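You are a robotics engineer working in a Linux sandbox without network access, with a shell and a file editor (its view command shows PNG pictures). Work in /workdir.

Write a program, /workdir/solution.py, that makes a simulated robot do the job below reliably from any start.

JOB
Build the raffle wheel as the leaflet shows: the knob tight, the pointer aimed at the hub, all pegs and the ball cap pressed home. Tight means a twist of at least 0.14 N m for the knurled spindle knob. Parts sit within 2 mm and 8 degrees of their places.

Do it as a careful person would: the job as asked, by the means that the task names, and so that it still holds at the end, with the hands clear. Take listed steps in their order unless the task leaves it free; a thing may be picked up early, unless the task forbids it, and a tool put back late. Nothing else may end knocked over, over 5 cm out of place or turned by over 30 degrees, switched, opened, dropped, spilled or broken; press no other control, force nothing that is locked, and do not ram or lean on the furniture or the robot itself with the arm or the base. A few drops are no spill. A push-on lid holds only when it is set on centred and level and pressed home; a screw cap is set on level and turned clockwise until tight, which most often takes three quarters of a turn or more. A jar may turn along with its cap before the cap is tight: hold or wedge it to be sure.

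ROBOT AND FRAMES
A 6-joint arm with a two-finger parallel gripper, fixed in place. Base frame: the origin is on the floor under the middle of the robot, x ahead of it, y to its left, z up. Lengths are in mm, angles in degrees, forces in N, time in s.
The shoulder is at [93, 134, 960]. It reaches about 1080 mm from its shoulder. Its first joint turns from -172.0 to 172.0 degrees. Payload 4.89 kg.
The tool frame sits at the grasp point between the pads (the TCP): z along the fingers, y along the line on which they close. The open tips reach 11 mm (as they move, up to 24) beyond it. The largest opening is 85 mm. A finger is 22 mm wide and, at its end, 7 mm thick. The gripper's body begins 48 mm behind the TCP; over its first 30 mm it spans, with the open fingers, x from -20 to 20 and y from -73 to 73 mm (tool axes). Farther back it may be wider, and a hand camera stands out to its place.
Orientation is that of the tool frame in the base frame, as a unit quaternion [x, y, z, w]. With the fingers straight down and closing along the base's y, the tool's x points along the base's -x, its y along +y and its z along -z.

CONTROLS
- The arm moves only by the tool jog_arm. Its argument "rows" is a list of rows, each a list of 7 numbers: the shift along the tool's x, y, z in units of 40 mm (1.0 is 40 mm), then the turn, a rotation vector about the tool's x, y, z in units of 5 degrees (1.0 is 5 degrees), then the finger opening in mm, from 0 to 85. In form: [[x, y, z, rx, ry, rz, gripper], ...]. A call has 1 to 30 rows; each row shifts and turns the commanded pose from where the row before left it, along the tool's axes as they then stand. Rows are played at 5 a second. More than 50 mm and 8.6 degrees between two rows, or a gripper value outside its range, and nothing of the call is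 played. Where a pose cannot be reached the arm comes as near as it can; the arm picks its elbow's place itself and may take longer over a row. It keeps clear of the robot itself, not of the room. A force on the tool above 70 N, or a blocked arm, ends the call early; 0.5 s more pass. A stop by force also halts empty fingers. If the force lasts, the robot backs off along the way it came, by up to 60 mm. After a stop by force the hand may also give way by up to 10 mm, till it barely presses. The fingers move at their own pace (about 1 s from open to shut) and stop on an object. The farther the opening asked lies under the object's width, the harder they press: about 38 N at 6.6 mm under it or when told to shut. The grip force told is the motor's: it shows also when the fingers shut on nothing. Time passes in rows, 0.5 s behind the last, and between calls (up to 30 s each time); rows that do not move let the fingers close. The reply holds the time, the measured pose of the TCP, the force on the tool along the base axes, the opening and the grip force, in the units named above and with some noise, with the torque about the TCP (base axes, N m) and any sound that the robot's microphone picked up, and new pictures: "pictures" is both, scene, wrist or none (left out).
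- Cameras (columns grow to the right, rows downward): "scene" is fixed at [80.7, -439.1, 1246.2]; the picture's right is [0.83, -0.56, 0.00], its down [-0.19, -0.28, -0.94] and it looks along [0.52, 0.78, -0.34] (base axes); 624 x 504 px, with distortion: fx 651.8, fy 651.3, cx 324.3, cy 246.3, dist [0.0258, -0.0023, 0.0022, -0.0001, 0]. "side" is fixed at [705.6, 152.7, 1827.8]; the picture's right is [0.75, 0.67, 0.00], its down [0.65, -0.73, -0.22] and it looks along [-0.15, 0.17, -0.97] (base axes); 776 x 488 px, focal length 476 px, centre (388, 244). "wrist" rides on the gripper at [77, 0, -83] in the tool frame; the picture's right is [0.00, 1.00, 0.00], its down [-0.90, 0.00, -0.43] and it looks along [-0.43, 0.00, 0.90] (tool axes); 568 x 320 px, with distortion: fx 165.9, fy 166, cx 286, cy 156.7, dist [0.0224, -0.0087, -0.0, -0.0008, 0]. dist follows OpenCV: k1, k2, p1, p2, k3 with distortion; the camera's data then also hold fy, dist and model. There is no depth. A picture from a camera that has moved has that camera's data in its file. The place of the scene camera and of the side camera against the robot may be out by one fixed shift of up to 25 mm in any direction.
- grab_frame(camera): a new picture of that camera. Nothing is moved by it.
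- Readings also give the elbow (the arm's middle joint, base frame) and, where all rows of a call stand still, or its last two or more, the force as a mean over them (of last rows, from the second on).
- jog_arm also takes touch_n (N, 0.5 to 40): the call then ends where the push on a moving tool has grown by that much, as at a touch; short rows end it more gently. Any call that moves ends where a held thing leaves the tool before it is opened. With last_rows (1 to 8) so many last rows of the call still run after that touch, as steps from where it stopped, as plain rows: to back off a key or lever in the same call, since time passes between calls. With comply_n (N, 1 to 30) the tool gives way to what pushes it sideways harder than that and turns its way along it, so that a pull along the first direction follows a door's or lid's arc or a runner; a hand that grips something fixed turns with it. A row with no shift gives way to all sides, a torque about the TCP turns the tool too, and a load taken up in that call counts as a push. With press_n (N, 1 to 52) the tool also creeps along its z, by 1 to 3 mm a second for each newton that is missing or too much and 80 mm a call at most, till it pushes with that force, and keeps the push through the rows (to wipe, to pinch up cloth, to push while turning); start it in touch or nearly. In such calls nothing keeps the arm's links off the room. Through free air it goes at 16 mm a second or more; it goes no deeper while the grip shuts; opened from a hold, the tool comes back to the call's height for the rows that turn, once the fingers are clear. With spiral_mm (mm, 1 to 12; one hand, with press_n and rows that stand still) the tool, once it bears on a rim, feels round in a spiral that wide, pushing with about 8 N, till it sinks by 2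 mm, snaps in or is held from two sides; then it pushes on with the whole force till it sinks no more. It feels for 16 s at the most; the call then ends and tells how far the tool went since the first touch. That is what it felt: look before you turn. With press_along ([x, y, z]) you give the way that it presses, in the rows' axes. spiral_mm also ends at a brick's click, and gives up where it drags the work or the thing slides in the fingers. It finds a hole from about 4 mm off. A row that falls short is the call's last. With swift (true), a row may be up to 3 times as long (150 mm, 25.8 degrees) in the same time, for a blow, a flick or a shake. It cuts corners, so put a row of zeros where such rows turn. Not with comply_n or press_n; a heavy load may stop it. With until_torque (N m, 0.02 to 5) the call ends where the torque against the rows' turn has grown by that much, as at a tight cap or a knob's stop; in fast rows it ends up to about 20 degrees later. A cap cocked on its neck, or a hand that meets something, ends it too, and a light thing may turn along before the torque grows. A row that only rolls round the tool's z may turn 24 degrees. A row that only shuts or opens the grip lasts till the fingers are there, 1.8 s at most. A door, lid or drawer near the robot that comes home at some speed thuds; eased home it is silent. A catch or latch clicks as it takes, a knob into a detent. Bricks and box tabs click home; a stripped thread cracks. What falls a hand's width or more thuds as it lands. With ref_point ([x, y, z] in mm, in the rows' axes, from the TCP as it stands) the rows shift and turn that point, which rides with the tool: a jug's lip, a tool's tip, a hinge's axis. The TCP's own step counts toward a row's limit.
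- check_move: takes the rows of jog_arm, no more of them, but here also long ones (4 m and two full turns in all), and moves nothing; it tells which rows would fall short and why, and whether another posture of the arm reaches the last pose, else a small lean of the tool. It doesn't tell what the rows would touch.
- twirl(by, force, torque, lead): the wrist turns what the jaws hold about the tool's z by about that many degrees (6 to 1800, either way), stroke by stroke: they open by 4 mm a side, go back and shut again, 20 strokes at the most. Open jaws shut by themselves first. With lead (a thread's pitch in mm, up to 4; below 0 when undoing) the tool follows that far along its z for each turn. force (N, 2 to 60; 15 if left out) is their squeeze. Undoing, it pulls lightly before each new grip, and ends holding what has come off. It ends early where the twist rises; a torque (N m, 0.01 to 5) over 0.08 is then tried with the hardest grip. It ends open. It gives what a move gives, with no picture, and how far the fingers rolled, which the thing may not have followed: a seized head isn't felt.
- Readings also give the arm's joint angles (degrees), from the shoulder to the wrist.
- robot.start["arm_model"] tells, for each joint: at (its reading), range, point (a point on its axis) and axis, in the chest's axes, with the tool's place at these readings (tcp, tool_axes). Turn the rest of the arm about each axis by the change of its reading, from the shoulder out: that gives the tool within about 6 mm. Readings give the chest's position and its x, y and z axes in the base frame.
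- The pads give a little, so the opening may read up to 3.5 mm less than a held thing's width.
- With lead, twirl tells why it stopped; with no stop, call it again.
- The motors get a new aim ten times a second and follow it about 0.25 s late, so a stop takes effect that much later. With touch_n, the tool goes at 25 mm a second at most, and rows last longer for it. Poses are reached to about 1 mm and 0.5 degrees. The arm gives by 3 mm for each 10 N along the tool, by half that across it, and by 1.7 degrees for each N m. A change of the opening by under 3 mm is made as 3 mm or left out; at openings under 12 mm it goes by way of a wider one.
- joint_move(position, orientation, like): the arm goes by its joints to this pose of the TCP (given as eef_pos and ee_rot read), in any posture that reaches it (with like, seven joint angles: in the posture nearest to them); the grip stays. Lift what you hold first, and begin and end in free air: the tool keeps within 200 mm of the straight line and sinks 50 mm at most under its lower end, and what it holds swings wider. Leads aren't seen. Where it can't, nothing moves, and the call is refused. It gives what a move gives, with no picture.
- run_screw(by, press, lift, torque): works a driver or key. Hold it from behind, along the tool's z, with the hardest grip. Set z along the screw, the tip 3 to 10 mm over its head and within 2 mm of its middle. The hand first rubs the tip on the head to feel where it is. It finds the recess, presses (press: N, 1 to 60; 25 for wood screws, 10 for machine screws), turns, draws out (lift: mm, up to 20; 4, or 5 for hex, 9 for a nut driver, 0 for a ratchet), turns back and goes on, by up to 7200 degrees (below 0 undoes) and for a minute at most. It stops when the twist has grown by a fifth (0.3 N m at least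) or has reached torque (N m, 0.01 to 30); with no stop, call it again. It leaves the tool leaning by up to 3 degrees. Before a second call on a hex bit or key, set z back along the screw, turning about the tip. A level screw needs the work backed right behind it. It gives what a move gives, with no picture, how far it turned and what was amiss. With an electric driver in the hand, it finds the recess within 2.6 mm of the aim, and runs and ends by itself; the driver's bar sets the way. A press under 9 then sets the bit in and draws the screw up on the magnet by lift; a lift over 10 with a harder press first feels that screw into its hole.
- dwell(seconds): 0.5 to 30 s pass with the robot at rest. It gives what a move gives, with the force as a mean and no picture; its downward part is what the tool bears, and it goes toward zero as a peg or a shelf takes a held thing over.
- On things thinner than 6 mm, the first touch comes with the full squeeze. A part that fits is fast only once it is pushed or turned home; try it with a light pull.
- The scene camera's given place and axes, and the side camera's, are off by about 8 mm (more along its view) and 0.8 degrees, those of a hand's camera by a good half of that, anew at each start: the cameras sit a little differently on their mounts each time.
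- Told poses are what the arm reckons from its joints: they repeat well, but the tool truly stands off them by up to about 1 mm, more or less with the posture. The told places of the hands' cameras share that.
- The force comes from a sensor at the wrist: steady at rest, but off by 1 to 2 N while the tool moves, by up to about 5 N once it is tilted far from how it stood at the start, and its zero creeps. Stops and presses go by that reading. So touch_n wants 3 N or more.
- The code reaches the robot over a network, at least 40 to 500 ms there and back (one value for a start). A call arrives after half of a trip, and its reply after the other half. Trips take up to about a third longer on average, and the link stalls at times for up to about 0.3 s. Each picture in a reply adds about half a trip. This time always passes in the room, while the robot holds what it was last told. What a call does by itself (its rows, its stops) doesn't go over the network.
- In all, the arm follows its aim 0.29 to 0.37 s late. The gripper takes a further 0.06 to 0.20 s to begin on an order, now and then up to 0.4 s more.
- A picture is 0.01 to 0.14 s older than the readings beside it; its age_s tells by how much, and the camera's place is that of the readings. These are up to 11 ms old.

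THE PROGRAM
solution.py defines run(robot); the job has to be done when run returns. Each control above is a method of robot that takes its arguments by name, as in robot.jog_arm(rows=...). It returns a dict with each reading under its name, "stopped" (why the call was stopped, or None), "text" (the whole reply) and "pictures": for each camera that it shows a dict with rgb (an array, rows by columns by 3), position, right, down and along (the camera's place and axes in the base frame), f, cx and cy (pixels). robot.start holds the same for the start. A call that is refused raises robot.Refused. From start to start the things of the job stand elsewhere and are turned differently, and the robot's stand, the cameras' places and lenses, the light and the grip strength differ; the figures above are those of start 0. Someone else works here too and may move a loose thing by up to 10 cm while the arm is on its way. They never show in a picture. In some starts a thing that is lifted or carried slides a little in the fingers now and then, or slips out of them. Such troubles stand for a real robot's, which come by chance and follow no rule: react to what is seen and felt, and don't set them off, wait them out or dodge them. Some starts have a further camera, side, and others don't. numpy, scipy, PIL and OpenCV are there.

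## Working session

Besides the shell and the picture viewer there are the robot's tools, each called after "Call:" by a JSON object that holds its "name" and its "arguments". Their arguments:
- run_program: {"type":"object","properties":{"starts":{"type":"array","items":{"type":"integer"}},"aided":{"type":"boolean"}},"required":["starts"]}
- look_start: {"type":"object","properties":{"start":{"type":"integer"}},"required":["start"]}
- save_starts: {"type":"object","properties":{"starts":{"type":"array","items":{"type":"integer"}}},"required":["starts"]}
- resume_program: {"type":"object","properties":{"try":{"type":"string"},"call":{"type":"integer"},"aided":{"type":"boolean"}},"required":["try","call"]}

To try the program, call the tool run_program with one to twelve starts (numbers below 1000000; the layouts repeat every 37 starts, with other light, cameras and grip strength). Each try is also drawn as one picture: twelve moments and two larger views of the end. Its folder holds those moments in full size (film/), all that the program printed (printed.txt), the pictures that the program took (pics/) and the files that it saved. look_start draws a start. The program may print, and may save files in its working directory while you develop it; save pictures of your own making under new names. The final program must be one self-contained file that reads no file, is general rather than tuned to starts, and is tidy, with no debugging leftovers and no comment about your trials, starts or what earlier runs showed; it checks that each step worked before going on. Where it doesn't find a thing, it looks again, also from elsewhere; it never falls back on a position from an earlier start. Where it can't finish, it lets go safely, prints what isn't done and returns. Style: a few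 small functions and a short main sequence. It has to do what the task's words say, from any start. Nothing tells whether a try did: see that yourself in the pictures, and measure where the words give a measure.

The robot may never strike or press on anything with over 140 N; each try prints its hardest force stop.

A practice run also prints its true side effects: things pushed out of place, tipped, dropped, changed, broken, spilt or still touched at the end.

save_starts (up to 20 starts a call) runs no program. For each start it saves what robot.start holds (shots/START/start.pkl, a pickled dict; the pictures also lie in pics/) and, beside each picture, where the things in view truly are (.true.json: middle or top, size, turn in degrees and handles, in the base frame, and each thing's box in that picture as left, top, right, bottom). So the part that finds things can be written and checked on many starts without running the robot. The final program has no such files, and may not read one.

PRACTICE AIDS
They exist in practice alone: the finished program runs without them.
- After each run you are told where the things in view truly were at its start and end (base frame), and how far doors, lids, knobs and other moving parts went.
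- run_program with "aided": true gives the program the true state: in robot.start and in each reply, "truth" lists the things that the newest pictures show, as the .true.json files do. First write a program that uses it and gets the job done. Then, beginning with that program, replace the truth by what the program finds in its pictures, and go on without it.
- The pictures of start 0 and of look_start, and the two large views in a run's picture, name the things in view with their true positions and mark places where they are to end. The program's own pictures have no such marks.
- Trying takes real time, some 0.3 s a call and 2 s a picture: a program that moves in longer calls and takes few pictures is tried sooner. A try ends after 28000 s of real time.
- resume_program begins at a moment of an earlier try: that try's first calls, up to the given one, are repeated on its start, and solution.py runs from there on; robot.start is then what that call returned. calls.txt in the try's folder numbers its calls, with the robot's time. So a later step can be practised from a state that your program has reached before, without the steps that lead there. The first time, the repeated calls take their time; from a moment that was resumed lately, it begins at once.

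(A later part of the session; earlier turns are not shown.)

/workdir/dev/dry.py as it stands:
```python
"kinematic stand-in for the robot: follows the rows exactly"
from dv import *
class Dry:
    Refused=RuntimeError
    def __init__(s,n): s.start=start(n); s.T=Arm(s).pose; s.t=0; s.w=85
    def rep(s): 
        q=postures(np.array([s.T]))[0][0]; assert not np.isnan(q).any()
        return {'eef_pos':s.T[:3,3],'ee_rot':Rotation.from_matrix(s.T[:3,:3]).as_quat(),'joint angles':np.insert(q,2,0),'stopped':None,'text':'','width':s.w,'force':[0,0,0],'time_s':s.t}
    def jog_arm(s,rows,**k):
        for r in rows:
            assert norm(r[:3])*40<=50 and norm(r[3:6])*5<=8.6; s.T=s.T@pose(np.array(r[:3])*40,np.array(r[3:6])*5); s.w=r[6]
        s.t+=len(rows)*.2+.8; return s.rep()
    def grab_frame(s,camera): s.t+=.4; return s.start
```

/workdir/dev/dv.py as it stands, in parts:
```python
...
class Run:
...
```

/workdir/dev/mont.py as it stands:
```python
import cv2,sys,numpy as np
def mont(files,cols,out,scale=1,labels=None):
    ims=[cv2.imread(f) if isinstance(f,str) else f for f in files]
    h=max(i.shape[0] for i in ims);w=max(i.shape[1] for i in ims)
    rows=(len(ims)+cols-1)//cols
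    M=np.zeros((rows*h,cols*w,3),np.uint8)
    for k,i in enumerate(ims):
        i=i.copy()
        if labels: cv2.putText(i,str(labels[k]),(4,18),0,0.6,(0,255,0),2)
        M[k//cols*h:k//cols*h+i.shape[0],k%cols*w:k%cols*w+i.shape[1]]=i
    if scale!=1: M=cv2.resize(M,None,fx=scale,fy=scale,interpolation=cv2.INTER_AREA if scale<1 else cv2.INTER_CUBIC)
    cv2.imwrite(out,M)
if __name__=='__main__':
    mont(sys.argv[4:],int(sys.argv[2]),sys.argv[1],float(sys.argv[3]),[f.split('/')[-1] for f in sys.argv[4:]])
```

```bash
cd /workdir && cat dev/dv.py dev/rec.py dev/ins.py dev/pegs.py dev/dryjob.py | head -220; sed -n 1,30p runs/043_start391/dbg.txt | cut -c1-220
```

```text
import sys,pickle,glob,json; sys.path.insert(0,'/workdir/dev')
from sol import *
import sol
from mont import mont
np.set_printoptions(suppress=True,linewidth=200,precision=2)
MOUNT=pose((76.9,0,-83.03),(-20,-20,88.37))
class Fake:
    def __init__(s,start):
        T=pose(start['eef_pos'],Rotation.from_quat(start['ee_rot']).as_rotvec(degrees=True))@MOUNT
        s.start={**start,'pictures':{**start.get('pictures',{}),'wrist':dict(rgb=np.zeros((9,9,3)),f=1,cx=0,cy=0,position=T[:3,3],right=T[:3,0],down=T[:3,1],along=T[:3,2])}}
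class Real:
    def __init__(s,start): s.start=start
def mkview(pic,reply,errors=np.zeros(10)):
    a=Arm(Fake(reply)); a.errors=np.array(errors,float); v=View(pic,a); v.tool=a.pose; return v
def start(n): return pickle.load(open(f'/workdir/shots/{n}/start.pkl','rb'))
def truth(n):
    out={}
    for f in glob.glob(f'/workdir/shots/{n%37}/pics/*.true.json'):
        for t in json.load(open(f))['things']: out[(t['name'],tuple(t['centre']))]=t
    return list(out.values())
def rec(run,n):
    f=open(f'/workdir/runs/{run:03d}_start{n}/rec.pkl','rb'); out=[]
    while True:
        try: e=pickle.load(f)
        except Exception: return out
        for p in e[2]['pictures'].values(): p['rgb']=cv2.imdecode(p['rgb'],1)
        out.append(e)
def startno(run): return int(glob.glob(f'/workdir/runs/{run:03d}_*')[0].split('start')[-1])
def show(v,things=(),box=None,k=2,mask=True,pad=12):
    pts=[v.project(outline(v,t)[0]) for t in things]
    if isinstance(box,str):
        uv=np.vstack(pts); c=(uv.min(0)+uv.max(0))/2; r=(uv.max(0)-uv.min(0)).max()/2+pad; box=[*(c-r),*(c+r)]; k=k/(2*r)
    if box is None: box=[0,0,*v.rgb.shape[1::-1]]
    im=v.rgb[...,::-1].copy()
    if mask: im[...,0]+=(1-v.clear)*60
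    M=np.array([[k,0,-box[0]*k],[0,k,-box[1]*k]],float)
    im=cv2.warpAffine(im,M,(int(round((box[2]-box[0])*k)),int(round((box[3]-box[1])*k))),flags=cv2.INTER_CUBIC).clip(0,255).astype(np.uint8)
    for t,uv in zip(things,pts):
        uv=(uv-box[:2])*k
        for p in uv.clip(-9,9999): cv2.circle(im,tuple(np.round(p).astype(int).tolist()),1 if k>3 else 0,(255,255,0),-1)
        if len(uv): cv2.putText(im,f'{t.kind[:3]}{t.score*100:.0f}',tuple(uv.max(0).clip(-99,9999).astype(int).tolist()),0,.4,(255,0,0),1)
    return im
S11=(3,8,11,12,15,18,20,21,24,30,33,36)
def views11(n):
    E,z=pickle.load(open('/workdir/dev/cal11.pkl','rb'))[n]; L=rec(11,n); V=[]
    for i,e in enumerate(L):
        if e[0]=='grab_frame': V.append(mkview(e[2]['pictures']['wrist'],L[i-1][2],E)); V[-1].truth=e[2]['truth']
    return V,z+.5
KIND={'raffle wheel base':'base','brass thrust collar':'collar','number wheel':'wheel','blue fibre washer':'washer','green pillar':'pillar','brass pointer':'pointer','knurled spindle knob':'knob','wheel peg':'peg'}
def true_thing(t,dz=0):
    k=KIND.get(t['name'],'cap'); c=np.array(t['centre'],float); T=level([*c[:2],t['foot_top_z'][0]+dz],t['yaw'])
    if k=='base': T=T@pose((-25,0,0))
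    if k=='pointer': T=T@pose((11.5,0,0))
    if k=='peg' and t['tilt']>45: T=T@pose((16.5,0,6),(0,-90,0))
    return Thing(k,T)
def load(run,n):
    E,z,leaf,things=pickle.load(open(f'/workdir/runs/{run:03d}_start{n}/bench.pkl','rb')); L=rec(run,n); V=[]; last=L[0][2]
    for i,e in enumerate(L):
        if e[0]=='grab_frame': v=mkview(e[2]['pictures']['wrist'],last,E); v.truth=e[2].get('truth'); v.stack=e[3]; v.i=i; V.append(v)
        else: last=e[2]
    return V,z,leaf,[Thing(*t[:2]) for t in things]
class Run:
    "a recorded run: state(i) is what the program believed when it made call i"
    def __init__(s,run,n):
        s.L=rec(run,n); s.mount=Arm(Real(s.L[0][2])).mount if run>17 and s.L[0][2].get('time_s')==0 else MOUNT; s.S={}; s.n=n; f=open(f'/workdir/runs/{run:03d}_start{n}/state.pkl','rb')
        while True:
            try: e=pickle.load(f); s.S[e[0]]=e[1:]
            except Exception: break
    def arm(s,i):
        j=i
        while 'eef_pos' not in s.L[j][2]: j-=1
        a=Arm(Fake(s.L[j][2])); a.mount=s.mount; E,z,h,T=s.S[max(i,1)]; a.errors=E; a.held=h and Thing(*h); return a
    def bench(s,i):
        E,z,h,T=s.S[i]; b=Bench(); b.table=z; b.things=[Thing(*t[:3]) for t in T]
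        for t,u in zip(b.things,T): t.on=None if u[3] is None else b.things[u[3]]
        return b
    def view(s,i): return View(s.L[i][2]['pictures']['wrist'],s.arm(i))
    def looks(s,*names): return [i for i,e in enumerate(s.L) if e[0]=='grab_frame' and all(n in e[3] for n in names)]
    def true(s,i,kind,near):
        return min((t for t in s.L[i][2]['truth'] if KIND.get(t['name'],'cap')==kind),key=lambda t:norm(np.array(t['centre'])-near),default=None)
def runs(run): return sorted(int(d.split('start')[-1]) for d in glob.glob(f'/workdir/runs/{run:03d}_*'))
def profile(v,T,r,z0,z1,k=12,step=2,gamma=1):
    "picture laid on the plane through T's z axis that faces the camera"
    z=T[:3,2]; x=unit(np.cross(z,T[:3,3]-v.pose[:3,3])); Z,X=np.meshgrid(np.arange(z1,z0,-1/k),np.arange(-r,r,1/k),indexing='ij')
    im=sample(v.rgb,v.project(T[:3,3]+Z[...,None]*z+X[...,None]*x)).clip(0,255); im=np.ascontiguousarray((255*(im/255)**gamma).astype(np.uint8)[...,::-1])
    for h in range(int(np.ceil(z0/step))*step,z1,step):
        y=int((z1-h)*k); cv2.putText(im,str(h),(0,y+4),0,.38,(255,0,0))
        for u in range(-int(r/step)*step+step,r,step): im[y-1:y+1,int((u+r)*k)-1:int((u+r)*k)+1]=(255,0,0) if u else (0,0,255)
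    return im


_run = run


def run(robot):
    import pickle, traceback, sys, time

    class Rec:
        def __init__(s):
            s.n = -1; s.t = 0; s.f = open('rec.pkl', 'wb'); s.start = robot.start; s.Refused = robot.Refused; s.g = open('state.pkl', 'wb')
            s.put('start', {}, robot.start)

        def put(s, name, k, r):
            s.n += 1; s.t = r.get('time_s', s.t); r = dict(r); r['pictures'] = {c: {**p, 'rgb': cv2.imencode('.png', p['rgb'])[1]} for c, p in (r.get('pictures') or {}).items()}
            pickle.dump((name, k, r, [f.name for f in traceback.extract_stack()[-9:-2]]), s.f); s.f.flush()

        def __getattr__(s, name):
            def call(**k):
                f = sys._getframe()
                while f and not {'arm', 'bench'} <= set(f.f_locals): f = f.f_back
                if f:
                    a, b = f.f_locals['arm'], f.f_locals['bench']; T = b.things
                    pickle.dump((s.n + 1, a.errors, b.table, a.held and (a.held.kind, a.held.pose), [(t.kind, t.pose, t.score, T.index(t.on) if t.on in T else None) for t in T]), s.g); s.g.flush()
                r = getattr(robot, name)(**k); s.put(name, k, r); return r
            return call
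    global dbg
    log = open('dbg.txt', 'w'); R = Rec()
    np.set_printoptions(suppress=True, precision=2, linewidth=200, legacy='1.25')
    def dbg(*a): print(f'[{R.n} {R.t:.0f}]', *[round(x, 2) if isinstance(x, float) else x for x in a], file=log, flush=True)
    try:
        _run(R)
    except Exception:
        traceback.print_exc(file=sys.stdout)
    print('cpu', round(time.process_time()))


def dbg_bench(arm, bench, count=[0]):
    import pickle
    data = (arm.errors, bench.table, bench.leaflet, [(t.kind, t.pose, t.score, t.on and t.on.kind) for t in bench.things])
    pickle.dump(data, open(f'bench{count[0] or ""}.pkl', 'wb')); count[0] += 1
"ins.py run: per insertion: kind, lean at the seat, tries, fingertip press"
import sys,re; sys.path.insert(0,'/workdir/dev')
from dv import *
run_=int(sys.argv[1])
for n in runs(run_):
    L=rec(run_,n); out=[]; cur=None
    for l in open(f'/workdir/runs/{run_:03d}_start{n}/dbg.txt'):
        w=l.replace('[',' ').replace(']',' ').split()
        if len(w)<3: continue
        if 'cost' in w: cur=[w[2][:3]+('L' if 'True' in w else ''),None,0,'',w[0]]; out.append(cur)
        elif w[2]=='stopover' and w[3]!='inf': cur[3]+='~'
        elif w[2]=='try':
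            cur[2]+=1; T=Rotation.from_quat(L[int(w[0])][2]['ee_rot']).as_matrix(); cur[1]=round(-np.degrees(np.arcsin(T[2,0]))/5)*5
        elif w[2]=='press' and w[3]=='48' and 'P' not in cur[3]: cur[3]+='P'
        elif w[2]=='SLID': cur[3]+='s'
        elif w[2]=='SETBACK' and cur: cur[3]+='!'
    print(n,' '.join(f"{k}{'' if l is None else l}{'x%d'%t if t>1 else ''}{f}{'@'+i if t>2 or '!' in f else ''}" for k,l,t,f,i in out if t or f))
"pegs.py run [start]: one line per push-fit attempt"
import sys,glob,re
for d in sorted(glob.glob(f'/workdir/runs/{int(sys.argv[1]):03d}_start{sys.argv[2] if len(sys.argv)>2 else "*"}')):
    print('==',d[-8:],end=''); lim=None; on=False
    for l in open(d+'/dbg.txt'):
        w=l.replace('[',' ').replace(']',' ').split()
        if 'cost' in w: on=w[2] in('peg','cap'); lim=None
        if not on: continue
        if 'cost' in w: print(f'\n{w[0]} t{w[1]} {w[2]} {"L" if "True" in w else "S"}',end=' ')
        elif w[2]=='aimed': print(f'aim({float(w[3]):.1f},{float(w[4]):.1f})',end=' '); lim=None
        elif w[2]=='press':
            if w[3]!=lim: lim=w[3]; print(f'<{lim}>',end='')
            print(f'{float(w[4]):.1f}:{float(w[5]):.0f}'+('S' if 'snap' in l else ''),end=' ')
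        elif w[2]=='SETBACK': print(' '.join(w[2:]),end=' ')
    print()
"plans the whole job on recorded benches, with vision and contact stubbed"
import sys,time; sys.path.insert(0,'/workdir/dev')
from dry import *
def stub():
    def look(arm):
        p=dict(arm.robot.start['pictures']['wrist']); M=arm.pose@inv(Arm(arm.robot).pose)
        for k in ('right','down','along'): p[k]=M[:3,:3]@p[k]
        p['position']=carry(M,p['position']); arm.robot.t+=.4; return View(p,arm)
    Arm.look=look; sol.refresh=lambda *a:None; sol.holding=lambda arm:arm.held is not None; sol.tighten=sol.confirm=lambda *a:None
    sol.fit=lambda views,thing,*a,**k:thing
    sol.press_home=lambda *a:None; sol.sinks_in=sol.slides_on=lambda arm,tool,kind:arm.follow([tool],2.5); sol.find_pin=lambda *a:None
    pu=sol.pick_up
    def pick(arm,bench,part,grip):
        if grip.cost==np.inf: return False
        t=part.pose@grip.grip; log.append(f"{part.kind[:3]}{'L' if part.lying else ''}{-np.degrees(np.arcsin(t[2,0])):.0f}"); ok=pu(arm,bench,part,grip)
        if not ok: log.append('NOWAY')
        return ok
    sol.pick_up=pick
    sol.dbg=lambda *a: log.append(f"{'S' if a[0]==' stopover' else ''}({a[-1]:.0f})") if a[0]==' stopover' or a[0] in GRIPS else None
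log=[]
def job(n,b):
    r=Dry(n%37); arm=Arm(r); log.clear(); t0=time.time()
    try:
        for _ in range(40):
            if b.steps_left(): advance(arm,b,b.steps_left()[0])
    except Setback as e: log.append(f'SETBACK {e}')
    print(n,f't={r.t:.0f} cpu={time.time()-t0:.0f}',' '.join(log).replace(') ',')'),flush=True)
def bench(run,n,k=''):
    E,z,leaf,T=pickle.load(open(f'/workdir/runs/{run:03d}_start{n}/bench{k}.pkl','rb')); b=Bench(); b.table=z; b.leaflet=leaf
    b.things=[Thing(*t) for t in T]
    for t in b.things: t.on=t.on and b.one(t.on)
    return b
if __name__=='__main__':
    stub()
    if len(sys.argv)==1:
        for n,b in pickle.load(open('/tmp/b.pkl','rb')).items(): job(n,b)
    for a in sys.argv[1:]:
        for d in sorted(glob.glob(f'/workdir/runs/{a}/bench.pkl')):
            run,n=d.split('/')[-2].split('_start'); job(int(n),bench(int(run),int(n)))
[2 3] base []
[4 6] base [0.9]
[20 24] fingers 0.77 [ 0.12 -0.11 -1.48]
[20 24] base [0.87]
[20 24] wheel [0.83]
[37 56] wheel [0.89]
[37 56] cal [ 0.36  1.22 -0.58  0.07  0.27  0.06  0.02  0.12  0.    0.2 ] 748.78 [0.94, 0.97, 0.92, 0.91, 0.92, 0.98, 0.93, 0.97]
[54 79] base [0.83]
[60 92] base [0.58 0.58]
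[60 92] ends [1.3630487179786124, 0.3244811769156722]
[60 92] wheel [0.76]
[60 92] rack [0.7  0.29 0.26 0.25 0.12]
[76 115] standing wheel [0.08 0.1  0.13 0.14 0.14 0.17 0.17 0.18 0.19 0.19 0.19 0.2 ]
[76 115] standing wheel [0.1  0.13 0.14 0.17 0.17 0.18 0.19 0.2  0.21 0.22 0.26 0.26]
[76 115] standing wheel [0.09 0.1  0.1  0.11 0.14 0.14 0.17 0.17 0.19 0.2  0.21 0.23]
[76 115] standing rack [-0.21 -0.21  0.58  0.61  0.63  0.64  0.65  0.67  0.7   0.74  0.75  0.78]
[76 115] collar 1 [0.69 0.47 0.41]
[76 115] pointer 1 [0.64 0.34 0.32]
[76 115] pillar 1 [0.72 0.32]
[76 115] knob 1 [0.85 0.44 0.38]
[76 115] washer 1 [0.83]
[76 115] cap 1 [0.8  0.25]
[76 115] peg 2 [0.65 0.51 0.39 0.37]
[82 146]  examine peg 0.65 [ 548.18 -314.27  754.78] [(0.81, 0.0)]
[88 162]  examine peg 0.51 [ 668.32 -104.19  754.78] [(0.65, -0.0)]
[88 162] collar [548.84 -17.69 753.78] False cost 11.57
[90 166]   refresh collar 0.85 [ 0.1 -0.1 -0. ] [ 0. -0. -0.]
[92 167]   refresh collar 0.85 [ 0.31 -0.11 -0.29] [0. 0. 0.]
[94 172]   touched 0.32 -0.29
[94 172]   refresh collar 0.84 [ 0.06  0.11 -0.  ] [0. 0. 0.]
```

```bash
cd /workdir && awk -F'[][ ]+' '$2>=368 && $2<=445' runs/043_start391/dbg.txt | cut -c1-200
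```

```text
[368 751]    press 8 2.0 7.5 
[369 752]    press 8 1.8 8.0 
[370 753]    press 22 -2.89 -0.5 snap
[370 753]    try -0.15 -0.46 True [ 0.92  0.46 -2.83] [0.4, 1.2, 6.6]
[372 757] peg [ 666.05 -260.73  771.28] False cost 19.65
[374 761]   refresh peg 0.97 [-0.84 -0.78  0.  ] [ 0. -0. -0.]
[376 763]   refresh peg 0.95 [ 0.05 -0.27  0.04] [ 0. -0. -0.]
[379 769]   grip 11.6 [-0.7, -0.9, -1.3] [ 0.25  0.38 -0.07]
[381 771]   in hand 0.41 0.41 0.06 [ 0.12  0.   -0.08] 0.0
[383 775]   in hand 0.4 0.41 0.13 [ 0.17  0.   -0.05] 0.0
[383 775]   refresh wheel 0.95 [0.13 0.43 0.25] [ 0.03 -0.02  0.4 ]
[386 778]   in hand 0.41 0.41 0.1 [ 0.14  0.   -0.04] 0.0
[386 778]   refresh wheel 0.95 [ 0.22 -0.21  0.04] [ 0.01 -0.01 -0.07]
[389 782]    aimed [-0.    0.67  9.81]
[390 783]    press 8 7.92 0.1 
[391 784]    press 8 5.82 0.6 
[392 785]    press 8 5.32 4.2 
[393 786]    press 8 5.22 6.0 
[394 788]    press 8 5.02 8.3 
[394 788]    try -0.74 -0.34 False [ 0.37 -0.44  5.05] [-1.4, -0.5, 7.5]
[396 789]   in hand 0.41 0.41 0.03 [ 0.1  0.  -0.1] 0.0
[398 792]   in hand 0.4 0.41 0.21 [ 0.21  0.   -0.01] 0.0
[398 792]   refresh wheel 0.95 [-0.29  0.26  0.06] [ 0.05 -0.    0.32]
[401 795]   in hand 0.4 0.4 0.07 [ 0.12  0.   -0.07] 0.0
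[401 795]   refresh wheel 0.95 [ 0.29 -0.14 -0.25] [ 0.01  0.   -0.02]
[404 799]    aimed [-0.33  0.54 10.32]
[405 800]    press 8 8.21 0.3 
[406 802]    press 8 5.61 0.2 
[407 803]    press 8 4.71 2.1 
[408 804]    press 8 3.61 3.7 
[409 805]    press 8 3.11 5.6 
[410 806]    press 8 2.91 6.7 
[411 807]    press 8 2.71 8.1 
[411 807]    try 0.04 -0.64 False [ 0.32 -0.39  2.73] [1.3, 0.2, 7.4]
[413 808]   in hand 0.4 0.4 0.04 [ 0.11  0.   -0.09] 0.0
[415 812]   in hand 0.4 0.41 0.18 [ 0.2   0.   -0.03] 0.0
[415 812]   refresh wheel 0.95 [-0.4  -0.12  0.21] [-0.04 -0.03  0.06]
[418 815]   in hand 0.41 0.41 0.01 [ 0.06  0.   -0.1 ] 0.0
[418 815]   refresh wheel 0.95 [ 0.13 -0.2  -0.29] [ 0.04  0.04 -0.05]
[421 819]    aimed [-0.52 -0.21 10.49]
[422 820]    press 8 8.59 0.5 
[423 821]    press 8 6.49 1.3 
[424 822]    press 8 5.29 2.5 
[425 823]    press 8 5.19 5.2 
[426 824]    press 8 5.09 7.7 
[427 825]    press 8 4.99 9.8 
[427 825]    try 1.01 -0.31 False [ 0.62 -0.79  5.01] [0.9, 0.9, 8.4]
[429 826]   in hand 0.41 0.41 0.01 [ 0.11  0.   -0.14] 0.0
[431 830]   in hand 0.4 0.4 0.15 [ 0.19  0.   -0.06] 0.0
[431 830]   refresh wheel 0.95 [0.24 0.11 0.02] [0.03 0.07 0.48]
[434 833]   in hand 0.37 0.37 0.04 [ 0.08  0.   -0.06] 0.0
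[434 833]   refresh wheel 0.96 [ 0.05  0.06 -0.22] [ 0.05 -0.08 -0.01]
[437 837]    aimed [-0.29 -0.57 11.04]
[438 838]    press 8 8.87 -0.1 
[439 839]    press 8 6.47 0.8 
[440 840]    press 8 5.67 2.9 
[441 842]    press 8 5.47 6.9 
[442 843]    press 8 5.37 9.0 
[442 843]    try 0.53 0.37 False [ 0.05 -0.58  5.36] [-2.5, -2.1, 7.3]
[444 844]   in hand 0.41 0.4 0.01 [ 0.09  0.   -0.1 ] 0.0
```

```bash
cd /workdir && python dev/ins.py 43 2>&1 | cut -c1-400; python dev/ins.py 41 2>&1 | cut -c1-300; python - <<'E'
import sys; sys.path.insert(0,'dev')
from dv import *
R=Run(43,391)
for t in R.L[386][2]['truth']: print(t)
E
```

```text
383 col0 whe0s was0 kno0 pegL~ pegL~ pegL~ pegL-60 pegL-45 pegL-45x2P peg-30 peg-30 peg-30 peg!@426 pegL~ pegL-60 peg-30 peg-30 peg-30 peg-30 pegL!@646 pegL!@696 pegL!@746 pegL!@796 pegL~ pegL-45x3@858 pil0 poi0 cap-15
391 col0 whe-30 was0 kno0 pegL-60x5P@177 pegL~ pegL-60 peg-30x2 peg-30x10!@372 peg-30 peg-30 peg-30 peg-30x2 peg-30 peg-30x4@744 peg-30x2 peg-30x2 peg-30x5@914 pil0 poi0 cap-15x2
428 col!@160 col0 whe!@274 whe!@362 whe!@438 whe!@508 whe!@584 whe!@661 whe!@738
465 col!@93 col0s whe-45 was5s kno0 pegL45x2 pegL-60x3@302 peg-30 peg-30 peg-30 peg-30 peg-30x2 peg-30 peg-30 peg-30x2 peg-30 peg-30 pil0 poi0 cap-15
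502 col0x5s@110 whe-45 was5x6s@202 kno0 pegL-45x3@308 pegL60x10!@374 pegL60x5P@593 peg-30x4@705 peg-30 peg-30 peg-30x9@839 peg-30 peg-30x3@1027
370 col!@110 col0 whe0 was-30 kno0s pegL45x3P@298 pegL-60 pegL~ pegL-45x2P pegL~ pegL-45 pegL-45x3@506 peg-30 peg-30 peg-30x3@624 peg-30 peg-30x2 peg-30 peg-30 pil0 poi0x4@837 cap-15x3@895
371 col0 whe0 was0 kno0 pegL~ pegL!@204 pegL-60 pegL-60x2 pegL~ pegL-45x3@354 pegL-60x2 peg-30x2 peg-30 peg-30x2 peg-30x4@580 peg-30 peg-30x2 peg-30 peg-30 pil0 poi0 cap-15
372 col0 whe0 was0 kno0 pegL-60 pegL~ pegL~ pegL~ pegL-60x3@258 pegL-60 pegL-60x4P@349 pegL-60 peg-30 peg-30 peg-30 peg-30x3@558 peg-30 peg-30x3@645 peg-30 pil0 poi0 cap-15x2
373 col0 whe-15s was!@134 was0x2 kno0s!@235 knoL!@349 knoL!@445 knoL!@532 knoL!@662 kno~ knoL~ kno0 pegL!@801 pegL~ pegL-60x2 pegL~ pegL-60x3@941 pegL-45x3@999 peg-30 peg-30 peg-30x2 peg-30 peg-30 peg-30x2 peg-30x2 peg-30x2 peg-30 pil0 poi0 cap-15
374 col0 whe0 was0 kno0 pegL-60x2 pegL-60x2 pegL~ pegL60x2 pegL-45x2 pegL-60 pegL-45x2 peg-30x2 peg-30 peg-30 peg-30 peg-30 peg-30x4@618 pil0 poi0 cap-15
375 col0 whe-30 was0 kno0 pegL-45P pegL-45x3@229 pegL-60 peg-30 peg-30x3@351 peg-30 peg!@442 pegL~ pegL-60x7P@510 peg-30x3P@651 peg-30 peg-30 peg-30x2 peg-30 pil0x4ss@866 poi0s cap-15x2
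376 col0 whe0 was-15 kno!@170 kno0 pegL-45x2P pegL~ pegL-60x2 pegL35x6@384 pegL-45 peg-30x2 peg-30x2 peg-30x5@610 peg-30x3@709 peg-30x2 peg-30 peg-30 peg-30x2 pil0x5@919 poi0 cap-45x4@1013
377 col0 whe0 was0 kno0 pegL-60x2 pegL~ pegL~ pegL~ pegL-60x2 pegL-45 pegL-60 pegL-60 peg-30x2 peg-30x5@442 peg-30 peg-30x2 peg-30 peg-30 peg-30 pil0x4@694 poi0 cap-15
378 col0 whe0 was5x2s kno0 pegL~ pegL35x2 pegL-60P peg-30 peg-30 peg-30x2 peg-30 peg-30 peg-30 peg-30x2 peg-30 peg-30 pegL!@586 pegL-60x7@643 pil-15 poi0x2 cap-15
379 col0 whe0 was-30 kno0s pegL-60x2 pegL~ pegL-60x2 pegL~ pegL~ pegL60 pegL-45x2 pegL-60 pegL-60 peg-30 peg-30x2 peg-30 peg-30 peg-30 peg-30x2 pil0 poi0x2s cap-15
393 col0 whe!@126 whe-15 was0 kno0 pegL-60x10!@268 pegL~ pegL-60x2 pegL-45 peg!@570 pegL~ pegL-60 peg-30 peg-30x2 peg-30 peg-30x3@791 peg-30 peg-30x2 peg-30 peg-30x5@956 peg-30x5@1047 pil-15 poi0 cap-15x3@1184
400 col0 whe0 was5s kno!@161 kno0 pegL~ pegL~ pegL~ pegL-60x2 pegL~ pegL60P pegL~ pegL-60x2 pegL~ peg-30 pegL~ peg-30x9@465 pegL~ peg-30x2 pegL~ peg-30 pegL~ peg-30 pegL~ peg-30x10!@726 pegL~!@937 pegL~ pegL-45x2 peg-30 peg-30x2 peg-30 pil0 poi0 cap-15
{'name': 'raffle wheel base', 'centre': [831.0, 26.0, 790.0], 'size': [310.0, 250.0, 80.0], 'yaw': -132.0, 'tilt': 0, 'foot_top_z': [750.0, 830.0]}
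{'name': 'brass thrust collar', 'centre': [849.0, 44.0, 776.0], 'size': [32.0, 32.0, 10.0], 'yaw': -171.0, 'tilt': 0, 'foot_top_z': [771.0, 781.0]}
{'name': 'number wheel', 'centre': [848.0, 45.0, 797.0], 'size': [220.0, 220.0, 32.0], 'yaw': 21.0, 'tilt': 0, 'foot_top_z': [781.0, 813.0]}
{'name': 'blue fibre washer', 'centre': [848.0, 45.0, 815.0], 'size': [30.0, 30.0, 5.0], 'yaw': 107.0, 'tilt': 0, 'foot_top_z': [813.0, 818.0]}
{'name': 'green pillar', 'centre': [620.0, -143.0, 765.0], 'size': [26.0, 26.0, 30.0], 'yaw': -48.0, 'tilt': 0, 'foot_top_z': [750.0, 780.0]}
{'name': 'brass pointer', 'centre': [554.0, -110.0, 755.0], 'size': [49.0, 26.0, 10.0], 'yaw': -163.0, 'tilt': 0, 'foot_top_z': [750.0, 760.0]}
{'name': 'knurled spindle knob', 'centre': [848.0, 44.0, 829.0], 'size': [30.0, 30.0, 20.0], 'yaw': 153.0, 'tilt': 0, 'foot_top_z': [819.0, 839.0]}
{'name': 'wheel peg', 'centre': [699.0, -163.0, 772.0], 'size': [12.0, 12.0, 33.0], 'yaw': -135.0, 'tilt': 0, 'foot_top_z': [756.0, 789.0]}
{'name': 'wheel peg', 'centre': [666.0, -195.0, 772.0], 'size': [12.0, 12.0, 33.0], 'yaw': -135.0, 'tilt': 0, 'foot_top_z': [756.0, 789.0]}
{'name': 'wheel peg', 'centre': [634.0, -228.0, 772.0], 'size': [12.0, 12.0, 33.0], 'yaw': -135.0, 'tilt': 0, 'foot_top_z': [756.0, 789.0]}
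{'name': 'wheel peg', 'centre': [601.0, -260.0, 772.0], 'size': [12.0, 12.0, 33.0], 'yaw': -135.0, 'tilt': 0, 'foot_top_z': [756.0, 789.0]}
{'name': 'wheel peg', 'centre': [751.0, 35.0, 801.0], 'size': [12.0, 12.0, 33.0], 'yaw': -133.0, 'tilt': 0, 'foot_top_z': [784.0, 817.0]}
{'name': 'wheel peg', 'centre': [699.0, -228.0, 772.0], 'size': [12.0, 12.0, 33.0], 'yaw': -135.0, 'tilt': 0, 'foot_top_z': [756.0, 789.0]}
{'name': 'wheel peg', 'centre': [769.0, -11.0, 818.0], 'size': [12.0, 12.0, 33.0], 'yaw': -114.0, 'tilt': 0, 'foot_top_z': [801.0, 834.0]}
{'name': 'wheel peg', 'centre': [791.0, 124.0, 800.0], 'size': [12.0, 12.0, 33.0], 'yaw': 142.0, 'tilt': 0, 'foot_top_z': [784.0, 817.0]}
{'name': 'wheel peg', 'centre': [764.0, -228.0, 772.0], 'size': [12.0, 12.0, 33.0], 'yaw': -135.0, 'tilt': 0, 'foot_top_z': [756.0, 789.0]}
```

```bash
cd /workdir && wc -l runs/042_start391/calls.txt && sed -n 1,3p runs/042_start391/calls.txt | cut -c1-400; cat dev/calls.py | head -30; ls runs/042_start391/pics | head; ls runs/042_start391/pics | wc -l
```

```text
1901 runs/042_start391/calls.txt
1 3.1 s jog_arm
2 3.3 s grab_frame
3 6.5 s jog_arm
"calls.py run start first last [kind]"
import sys; sys.path.insert(0,'/workdir/dev')
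from dv import *
run_,n,a,b=map(int,sys.argv[1:5]); L=rec(run_,n)
for i in range(a,b+1):
    e=L[i]; r=e[2]; k={x:y for x,y in e[1].items() if x!='rows'}
    tr=[(t['centre'],t['tilt'],t['yaw']) for t in r.get('truth',[]) if len(sys.argv)>5 and KIND.get(t['name'],'cap') in sys.argv[5].split(',') and ('peg' not in t['name'] or norm(np.array(t['centre'])-L[i if 'eef_pos' in r else i-1][2]['eef_pos'])<110)]
    print(i,e[3][-4:-1] if e[0]=='jog_arm' else e[0],len(e[1].get('rows',())),k if e[0]!='grab_frame' else '',*[r[x] for x in('eef_pos','force','ft_torque','width','heard') if x in r],(r.get('stopped') or '')[:60],*tr)
000_scene.json
000_scene.png
000_side.json
000_side.png
000_wrist.json
000_wrist.png
002_wrist.json
002_wrist.png
005_wrist.json
005_wrist.png
1120
```

```bash
cd /workdir && cat src/f_bench.py src/g_survey.py
```

```text
# ---------------------------------------------------------------- keeping clear

CELL, MAP_REACH = 2, 1300
MAST = block(150, 170, 0, 2000, -300)  # the robot's own body, behind the arm


class Bench:
    """What is known of the table and of the things on it."""

    def __init__(self):
        self.table = 750.0  # a table's usual height, until it is measured
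        self.leaflet = [block(MAP_REACH, MAP_REACH, 0, self.table + LEAFLET_TOP)]  # anywhere, until it is found
        self.things = []
        self.vacated = []  # places on the table where parts lay
        self.tried = []  # places at which a push or a doubtful grip has been tried

    def all(self, kind):
        return [thing for thing in self.things if thing.kind == kind]

    def one(self, kind):
        return self.all(kind)[0]

    def loose(self, kind):
        return [part for part in self.all(kind) if not part.built_in]

    def tries_at(self, place):
        return sum(norm(place - earlier) < 12 for earlier in self.tried)

    def missing(self, kind):
        return max(ORDER.count(kind) - len(self.all(kind)), 0)

    def steps_left(self):
        built = [thing.kind for thing in self.things if thing.built_in]
        return [kind for number, kind in enumerate(ORDER) if ORDER[:number].count(kind) >= built.count(kind)]

    def move(self, thing, motion):
        thing.pose = motion @ thing.pose
        for rider in self.things:
            if rider.on is thing:
                self.move(rider, motion)

    def relief(self, without=None, wary=False):
        """A wary relief allows for things having been shifted since they were seen."""
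        solids = [solid for thing in self.things if thing is not without for solid in thing.solids]
        solids += [carry(base.pose, block(180, 105, 0, 82, 75)) for base in self.all("base") if wary]
        return Relief(self.table + 40 * wary, [MAST] + self.leaflet + solids)

    def ground(self, beyond):
        """A relief in which the table ends that far beyond the places where things have been seen."""
        solids = [solid for thing in self.things for solid in thing.solids]
        places = np.vstack(solids + self.vacated + sorted(self.leaflet[0][:4], key=norm)[:2])
        top = np.vstack([beyond * circle(1, 0) + (x, y, self.table) for x, y, _ in places])
        return Relief(0, [top, MAST] + self.leaflet + solids)


class Relief:
    """Height maps of the table top, in which everything is widened by a margin."""

    def __init__(self, table, solids):
        heights = np.full((2 * MAP_REACH // CELL,) * 2, table, np.float32)
        for solid in sorted(solids, key=lambda solid: solid[:, 2].max()):
            cv2.fillConvexPoly(heights, cv2.convexHull(self.cells(solid)), max(solid[:, 2].max(), table))
        self.maps = {margin: cv2.dilate(heights, cv2.getStructuringElement(cv2.MORPH_ELLIPSE, (margin + 1,) * 2))
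                     for margin in (0, 2, 4, 6, 12)}
        self.maps[50] = cv2.dilate(heights, np.ones((51, 51)))

    @staticmethod
    def cells(points):
        return ((points[..., :2] + MAP_REACH) / CELL + 0.5).clip(0, 2 * MAP_REACH // CELL - 1).astype(np.int32)

    def height(self, points, margin):
        cells = self.cells(points)
        return self.maps[margin][cells[..., 1], cells[..., 0]]

    def depth(self, points, margin):
        """How deep the lowest of the points lies in anything."""
        return (self.height(points, margin) - points[..., 2]).max(-1)

    def check(self, tools, hand, margins):
        """For tool poses: the joint angles, and for each margin how deep hand or arm would be in anything."""
        tools = np.array(tools)
        joints, links = postures(tools)
        points = hand @ tools[:, :3, :3].transpose(0, 2, 1) + tools[:, None, :3, 3]
        return joints, np.maximum([self.depth(points, margin) for margin in margins], self.depth(links - 72 * UP, 50))

    def cost(self, tools, opening, headroom=0, held=None):
        """How cramped each tool pose is; infinite where it collides or, with that much headroom, is out of reach."""
        joints, depths = self.check(tools, hand_points(opening, held), (0, 2, 6, 12))
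        above = postures(raised(np.array(tools), headroom))[0]
        stretched, folded = 30 - np.minimum(joints, above)[:, 2], np.maximum(joints, above)[:, 2] - 140
        twisted = np.abs(joints[:, 5]) - 160
        cost = [100, 60, 15] @ (depths[1:] > 0) + 2 * np.maximum(stretched, folded).clip(0) + 12 * twisted.clip(0)
        return np.where((depths[0] < 0) & (folded < 14), cost, np.inf), joints


@cache
def box_surface(box):
    grid = np.array(list(product(*(np.linspace(low, high, int((high - low) / 12) + 2) for low, high in box))))
    return grid[(grid[:, :, None] == np.array(box)).any((1, 2))]


def hand_points(opening, held=None):
    """Points over the surface of the hand and of what it holds, in the tool frame."""
    return np.vstack([box_surface(box) for box in hand_boxes(opening)] + (held.solids if held else []))


def arcs(start, goal):
    """Ways between two tool poses: turning either way round, and drawing in or straightening up on the way."""
    yaws = [heading(tool[:3, 1]) - 90 for tool in (start, goal)]
    leans = [turn_between(hand_pose(UP, yaw, 0), tool) for yaw, tool in zip(yaws, (start, goal))]
    inward = unit((SHOULDER - (start + goal)[:3, 3] / 2) * (1, 1, 0))
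    short = wrap(yaws[1] - yaws[0])
    for draw, straighten, turn in product((0, 100, -100, 220, -220), (0, 1), (short, short - np.copysign(360, short))):
        swing = np.hypot(turn, norm(leans[1] - leans[0]) + straighten * 3 * max(map(norm, leans)))
        rows = int(max(np.hypot(norm((goal - start)[:3, 3]), 3.2 * draw) / 41, swing / 8.2)) + 1
        yield [hand_pose(((1 - t) * start + t * goal)[:3, 3] + inward * draw * np.sin(np.pi * t), yaws[0] + t * turn, 0)
               @ pose(turn=((1 - t) * leans[0] + t * leans[1]) * (1 - straighten * np.sin(np.pi * t)))
               for t in np.linspace(0, 1, 2 * rows + 1)]


def best_route(arm, bench, goal):
    """The shortest path over everything to a pose or above it; empty if there is none."""
    relief, best, least = bench.relief(wary=apart(arm.pose, goal) > 60), [], np.inf
    hand = hand_points(max(arm.opening, arm.reply["width"]), arm.held)
    for path in map(np.array, sorted(arcs(arm.pose, goal), key=len)):
        if len(path) > least:
            break
        needed = path[:, 2, 3] + relief.check(path, hand, (12,))[1][0] + 12
        ramps = needed - 8 * np.maximum(np.abs(np.subtract.outer(*[range(len(path))] * 2)) - 3, 0)
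        path[:, 2, 3] = np.maximum(path[:, 2, 3], ramps.max(1))
        joints = postures(path)[0][1:]
        joints = joints[np.isfinite(joints[:9, 0]).argmax():]  # the arm may begin just outside its usual range
        cost = len(path) + max(needed.max() - bench.table - 160, 0) / 4
        if cost < least and np.abs(np.diff(joints, axis=0, prepend=[arm.joints])).max() < 45:
            best, least = [path[0]] * (2 if path[0, 2, 3] > arm.pose[2, 3] + 4 else 0) + list(path[2::2]), cost
    return best


def travel(arm, bench, goal, settle=0, guarded=False):
    """Goes to a pose and comes down on it, at least by settle; if guarded, a touch ends the descent."""
    over = best_route(arm, bench, raised(goal, settle))
    if not over:  # by way of an easy posture, high up
        swing, *_, roll = np.nanmean([arm.joints, postures(goal[None])[0][0]], 0)
        arm.follow(best_route(arm, bench, forward((swing, 20, 80, 100, 90, roll))))
        over = best_route(arm, bench, raised(goal, settle))
    if not over:
        dbg("NOWAY", goal.round(4).tolist(), settle, arm.opening, arm.joints)
        raise NoWay("there is no free way for the arm")
    fall = over[-1][2, 3] - goal[2, 3]
    down = [raised(goal, height) for height in (fall, fall / 2, min(fall / 4, 3), 0) if fall > 2]
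    if not (arm.follow(over) and arm.follow(down[1:], 5, touch_n=10) if guarded else arm.follow(over + down)):
        raise Setback(arm.reply["stopped"]) if arm.reply["stopped"] else NoWay("the arm fell short")


def viewpoints(arm, bench, point, distance):
    """Tool poses that show a point just past the fingers, the steepest and nearest views first."""
    eye = CAMERA + distance * unit(np.array([-0.26, 0, 1]))
    choices = list(product(range(0, 360, 15), (10, -5, -17, -30, -42, -55)))
    tools = [hand_pose(point, yaw, lean) @ pose(-eye) for yaw, lean in choices]
    cost, joints = bench.relief(wary=True).cost(raised(np.array(tools), -10), arm.opening, 50)
    cost += [abs(lean + 17) for _, lean in choices] + 0.2 * np.nan_to_num(np.abs(joints - arm.joints).max(1))
    return [tools[i] for i in np.argsort(cost) if cost[i] < np.inf]


def look_at(arm, bench, point):
    """A picture of a point, from farther off or less steeply where the arm cannot do better."""
    for inward, distance in ((0, 230), (0, 300), (100, 230), (200, 300)):
        for tool in viewpoints(arm, bench, point + inward * unit((SHOULDER - point) * (1, 1, 0)), distance)[:1]:
            with suppress(NoWay):
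                travel(arm, bench, tool)
                return arm.look()
    return arm.look()


# ---------------------------------------------------------------- looking round

def overview(arm, bench, bearing, radius):
    bearing = np.clip(bearing, -90, 105)  # farther round, the arm meets the robot's body
    place = carry(level(SHOULDER * (1, 1, 0), bearing), (radius, 0, bench.table + LEAFLET_TOP + 40))
    travel(arm, bench, hand_pose(place, bearing + 90, -12))
    return arm.look()


def sweep(arm, bench, attempt):
    """Pictures from high up, along an arc over the base."""
    way = (bench.one("base").middle - SHOULDER)[:2]
    radius = np.clip(norm(way) - 50, 480, 700)
    bearings = heading(way) + np.degrees(np.linspace(-400, 400, 8) / radius) * (1 + 0.15 * (attempt % 3))
    if heading(arm.pose[:3, 3] - SHOULDER) > heading(way):
        bearings = bearings[::-1]
    return [overview(arm, bench, bearing, radius) for bearing in bearings]


def locate(bench, views, kind, sure):
    """Finds the base, the wheel or the rack in the pictures and notes its place; tells whether it was found."""
    known = bench.all(kind)
    found = [fit(nearest_views(views, thing.middle), thing, FAR) for thing in known]
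    if not found or found[0].score < 0.6:
        height = known[0].pose[2, 3] if known and known[0].on else bench.table
        others = [thing.solids[0] for thing in bench.things if thing.kind in LARGE[:LARGE.index(kind)]]
        below = np.mean([view.pose[:3, 3] for view in views], 0)
        found += find(views, ways_to_lie(kind, height), Relief(height, others), below, 750, 8)
        if kind == "wheel" and bench.vacated:  # it may have slipped from the fingers
            found += find_leaning_wheel(views, bench.table, below)
    dbg(kind, np.sort([t.score for t in found])[::-1][:5])
    best = surest(found)
    if not best or best.score < sure:
        return False
    if known:
        bench.move(known[0], best.pose @ inv(known[0].pose))
    else:
        bench.things.append(best)
    return True


def locate_all(bench, views, kinds, sure):
    for kind in kinds:
        if not locate(bench, views, kind, sure):
            raise Setback(f"the {kind} was not found")


def views_round(arm, bench, point, count, distance=220):
    """Pictures of a point from sides as unlike as the arm can reach."""
    def novelty(tool):
        return min(norm(turn_between(tool, other)) + 100 * norm((tool - other)[:3, 2]) for other in chosen)

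    tools = viewpoints(arm, bench, point, distance) + viewpoints(arm, bench, point, distance + 50)
    chosen = tools[:1]
    for _ in tools[1:count]:
        chosen.append(max(tools, key=novelty))
    views = []
    for tool in sorted(chosen, key=lambda tool: -arm.joints[5] * postures(tool[None])[0][0, 5]):
        with suppress(NoWay):
            travel(arm, bench, tool)
            views.append(arm.look())
    return views or [look_at(arm, bench, point)]


def place_camera(arm, views):
    """Measures roughly where the camera sits, from the open fingers, which stand out in the mean of the pictures."""
    blend = copy(views[0])
    blend.rgb, blend.clear, blend.pose = np.mean([view.rgb for view in views], 0), np.ones_like(blend.clear), arm.mount
    shifts = product(range(-12, 13, 4), range(-12, 13, 4), range(-30, 31, 6))  # it is most unsure along its view
    starts = [Thing("fingers", pose(arm.mount[:3, :3] @ shift)) for shift in shifts]
    fingers = surest(fit([blend], start, FAR, (20, 20, 20, FIXED, FIXED, FIXED)) for start in starts)
    dbg("fingers", fingers.score, -fingers.pose[:3, 3] @ arm.mount[:3, :3])
    if fingers.score > 0.4:
        arm.errors[:3] = -fingers.pose[:3, 3] @ arm.mount[:3, :3]
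    return [view.correct(arm.errors) for view in views]


def calibrate(arm, bench):
    """Measures the errors of camera and joints, and the table's height, from pictures of the lying wheel."""
    wheel, spread = bench.one("wheel"), np.repeat((40, 6, 0.3), (3, 3, 4))
    views = views_round(arm, bench, wheel.middle, 8)
    locate_all(bench, views[-1:], ["wheel"], sure=0.35)

    def motion(guess):
        return about(wheel.middle, np.r_[guess[10:13], 0, 0, guess[13]])

    def gaps(guess, matches):
        pixels = [misfit(view.correct(guess[:10]), matched, motion(guess)) for view, matched in zip(views, matches)]
        return np.concatenate(pixels + 30 * [guess[:10] / spread])

    for reach in (7, 4, 2.5, 1.5, 1.2):
        matches = [match(view.correct(arm.errors), wheel, reach) for view in views]
        best = least_squares(gaps, np.r_[arm.errors, np.zeros(4)], loss="soft_l1", f_scale=reach / 6, args=[matches]).x
        arm.errors, wheel.pose = best[:10], motion(best) @ wheel.pose
    dbg("cal", arm.errors.round(2), wheel.pose[2, 3], [round(float(fit([view], wheel, ()).score), 2) for view in views])
    if min(fit([view], wheel, ()).score for view in views) < 0.5:
        arm.errors = np.zeros(10)
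        raise Setback("the pictures of the wheel do not agree")
    bench.table = bench.one("base").pose[2, 3] = wheel.pose[2, 3]


def get_bearings(arm, bench, attempt):
    """Finds base, wheel and leaflet, beginning where the scene camera looks, and calibrates the hand camera."""
    scene = arm.robot.start["pictures"]["scene"]
    eye, along = np.array(scene["position"]), np.array(scene["along"])
    aim = heading(eye + along * (bench.table - eye[2]) / along[2] - SHOULDER)
    bench.things = []
    if not any(locate(bench, [overview(arm, bench, aim + offset + 7 * attempt, 520)], "base", sure=0.2)
               for offset in (0, 20, -20, 40, -40, 60, -60, 80, -80)):
        raise Setback("the base was not found")
    views = place_camera(arm, sweep(arm, bench, attempt))
    locate_all(bench, views, ["base", "wheel"], sure=0.2)
    bench.leaflet = find_leaflet(views, bench.table)
    calibrate(arm, bench)


def look_at_base(arm, bench):
    """Measures the base from close by and returns the pictures; only its pins tell its two ends apart."""
    def pins_seen(way):
        return sum(fit(views, Thing(pin, way), NEAR, SLIDING).score for pin in ("spindle", "post"))

    base = bench.one("base")
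    views = views_round(arm, bench, base.middle, 3)
    locate_all(bench, views, ["base"], sure=0.25)
    ways = [about(base.middle, np.r_[0, 0, 0, 0, 0, turn]) @ base.pose for turn in (0, 180)]
    dbg("ends", [pins_seen(way) for way in ways])
    bench.move(base, max(ways, key=pins_seen) @ inv(base.pose))
    return views


def standing_pegs(views, holder, holes):
    """The peg that best fits the pictures, for each hole."""
    pegs = []
    for hole in holes:
        peg = Thing("peg", holder.pose @ pose(hole - SHANK * UP), on=holder)
        near = nearest_views(views, peg.middle)
        peg = fit(near, peg, (2, 1.5), SLIDING)
        pegs.append(replace(peg, score=peg.score - 0.3 * (holder.kind == "rack" and stands_out(near, peg) < 0.1)))
    dbg("standing", holder.kind, np.sort([peg.score for peg in pegs]))
    return pegs


def note_threaded_part(bench, views, kind):
    """A part that slipped from the fingers may have fallen onto its pin, and even home."""
    base = bench.one("base")
    home = base.pose @ pose(SEATS[kind])
    part = surest(fit(views, Thing(kind, raised(home, height)), NEAR, (1, 1, 5, FIXED, FIXED, 5))
                  for height in range(0, 50, 4))
    dbg("threaded", kind, part.score, stands_out(views, part), (part.pose - home)[:3, 3])
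    if part.score > 0.55 and (kind in LARGE or stands_out(views, part) > 0.1) and apart(part.pose, home) < 4:
        is_home = part.foot < home[2, 3] + 2 and kind not in ("knob", "cap")
        bench.things = [thing for thing in bench.things if thing.kind != kind]
        bench.things.append(replace(part, pose=home, on=base) if is_home else part)


def note_pegs(bench, views, pegs_in):
    """Notes the pegs in the rack, those that were pressed into the wheel, and any that stands proud of it."""
    wheel, pegs_due = bench.one("wheel"), bench.steps_left()[0] == "peg"
    home, *higher = (standing_pegs(views, wheel, WHEEL_HOLES + UP * height) for height in (0, SHANK / 2, SHANK))
    holes = sorted(zip(home, map(surest, zip(*higher))), key=lambda pegs: pegs[1].score - 2 * pegs[0].score)
    bench.things += [peg for peg, _ in holes[:pegs_in]]
    bench.things += [replace(proud, on=None) for _, proud in holes[pegs_in:] if pegs_due and proud.score > 0.47]
    bench.things += [peg for peg in standing_pegs(views, bench.one("rack"), RACK_HOLES) if peg.score > 0.33]


def hide_others(bench, view, thing):
    """Masks what stands higher than a thing's foot and nearer to the camera, or on it."""
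    eye = view.pose[:3, 3]
    for other in bench.things:
        if other.on is thing or other not in (thing, thing.on) and norm(other.middle - eye) < norm(thing.middle - eye):
            for solid in other.solids:
                if solid[:, 2].max() > thing.solids[0][:, 2].max() - 3:
                    view.hide(solid)
    return view


def measure(bench, views, thing, freedom=RESTING):
    views = [hide_others(bench, view, thing) for view in views]
    return surest(fit(views, thing, reaches, freedom) for reaches in (NEAR, FAR))


def examine(arm, bench, thing):
    """What a doubtful find turns out to be from close by; it may be a part that has toppled."""
    def merit(part):  # the upright knob's outline also fits one that is upside down, but not the other way round
        return part.score + 0.1 * (part.kind == "knob" and part.upside_down)

    views, ground = views_round(arm, bench, thing.middle, 3, 180), bench.relief()
    found = [measure(bench, deepcopy(views), thing)] if thing.foot > bench.table + 10 else []
    for tilt in TILTS[thing.kind]:
        found += find(views, ways_to_lie(thing.kind, thing.foot, tilt), ground, thing.middle, 40, 1, 7)
    dbg(" examine", thing.kind, thing.score, thing.middle, [(round(part.score, 2), round(part.pose[2, 2], 1)) for part in found])
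    found += [replace(part, score=fit(views, part, NEAR, ROCKING).score) for part in found]
    found = [part for part in found if ground.height(part.middle, 0) < part.middle[2]]
    return max(found, key=merit, default=replace(thing, score=0))


def note_finds(arm, bench, found, sure=1.0):
    """Lists the best finds of a missing part, examining those that score less than sure; returns the doubtful ones."""
    def is_new(part):
        known = bench.things + mistaken
        return bench.missing(part.kind) and all(norm(part.middle - other.middle) > 11 for other in known)

    mistaken, doubtful = [], []
    for guess in ranked(found):
        if is_new(guess) and len(mistaken) < 3:
            part = guess if guess.score > sure else examine(arm, bench, guess)
            if is_new(part):
                (bench.things if part.score > 0.54 else doubtful).append(part)
            if part not in bench.things:
                mistaken.append(guess)
    return doubtful


def note_loose_parts(arm, bench, views, fallen):
    """Looks on the table for the parts not accounted for; one kind may have fallen over."""
    ground, middle = bench.ground(250), bench.one("base").middle
    for kind in filter(bench.missing, TILTS):
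        tilts, most = TILTS[kind] if kind == fallen else TILTS[kind][:1], 4 + 2 * bench.missing(kind)
        found = [part for tilt in tilts
                 for part in find(views, ways_to_lie(kind, bench.table, tilt), ground, middle, 750, most)]
        dbg(kind, bench.missing(kind), np.sort([t.score for t in found])[::-1][:bench.missing(kind) + 2])
        note_finds(arm, bench, found, 1 if tilts[-1] else 0.62)  # from afar, a lying part's ends look alike


def hunt(arm, bench, views, kind):
    """Searches on for a part: on base, wheel and rack, and then from close by all over the table."""
    ground, rack, found = bench.ground(250), bench.one("rack"), []
    tops = Relief(0, [solid for thing in bench.things for solid in thing.solids])  # not the leaflet, with its pictures
    for top, tilt in product(map(bench.one, LARGE), TILTS[kind]):
        found += comb(views, ways_to_lie(kind, top.solids[0][:, 2].max(), tilt), tops, top.middle)
    dbg("comb", np.sort([t.score for t in found])[::-1][:4])
    doubtful = note_finds(arm, bench, [part for part in found if part.score > 0.45])
    places = level_grid((*rack.middle[:2] + CHANCE.uniform(-90, 90, 2), bench.table), 900, 180).reshape(-1, 3)
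    places = places[np.abs(bench.ground(50).height(places, 0) - bench.table) < 3]
    for place in sorted(places, key=lambda place: -norm(place - rack.middle)):
        if bench.missing(kind):
            close = views_round(arm, bench, place, 2)
            found = [part for tilt in TILTS[kind]
                     for part in find(close, ways_to_lie(kind, bench.table, tilt), ground, place, 240, 3, 7)]
            dbg("hunt", place, np.sort([t.score for t in found])[::-1][:4])
            doubtful += note_finds(arm, bench, [part for part in found if part.score > 0.45])
    for part in ranked(doubtful):  # as a last resort the fingers tell
        if part.score > 0.4 and not bench.loose(kind) and not bench.tries_at(part.middle):
            bench.things.append(part)
            bench.tried.append(part.middle)


def survey(arm, bench, attempt):
    """Looks over the whole table, from other places at each attempt, and lists what is on it."""
    pegs_in, due = sum(peg.built_in for peg in bench.all("peg")), bench.steps_left()[0]
    views = sweep(arm, bench, attempt)
    locate_all(bench, views, ["base"], sure=0.3)
    base, close = bench.one("base"), look_at_base(arm, bench)
    bench.things = [thing for thing in bench.things if thing.kind in LARGE or thing.on is base]
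    if attempt and due != "peg":
        note_threaded_part(bench, close, due)
    views += close
    locate_all(bench, views, ["wheel", "rack"], sure=0.4)
    rack = bench.one("rack")
    row = heading(rack.middle - base.middle) + 25 * attempt
    for thing, radius, angles in ((base, 190, (90, 230, 290)), (rack, 150, (-144, -72, 0, 72, 144))):
        views += [look_at(arm, bench, carry(level(thing.middle, row + angle), (radius, 0, 0))) for angle in angles]
    note_pegs(bench, views, pegs_in)
    note_loose_parts(arm, bench, views, due if attempt else None)
    if attempt and bench.missing(due):
        hunt(arm, bench, views, due)
    dbg_bench(arm, bench)
```

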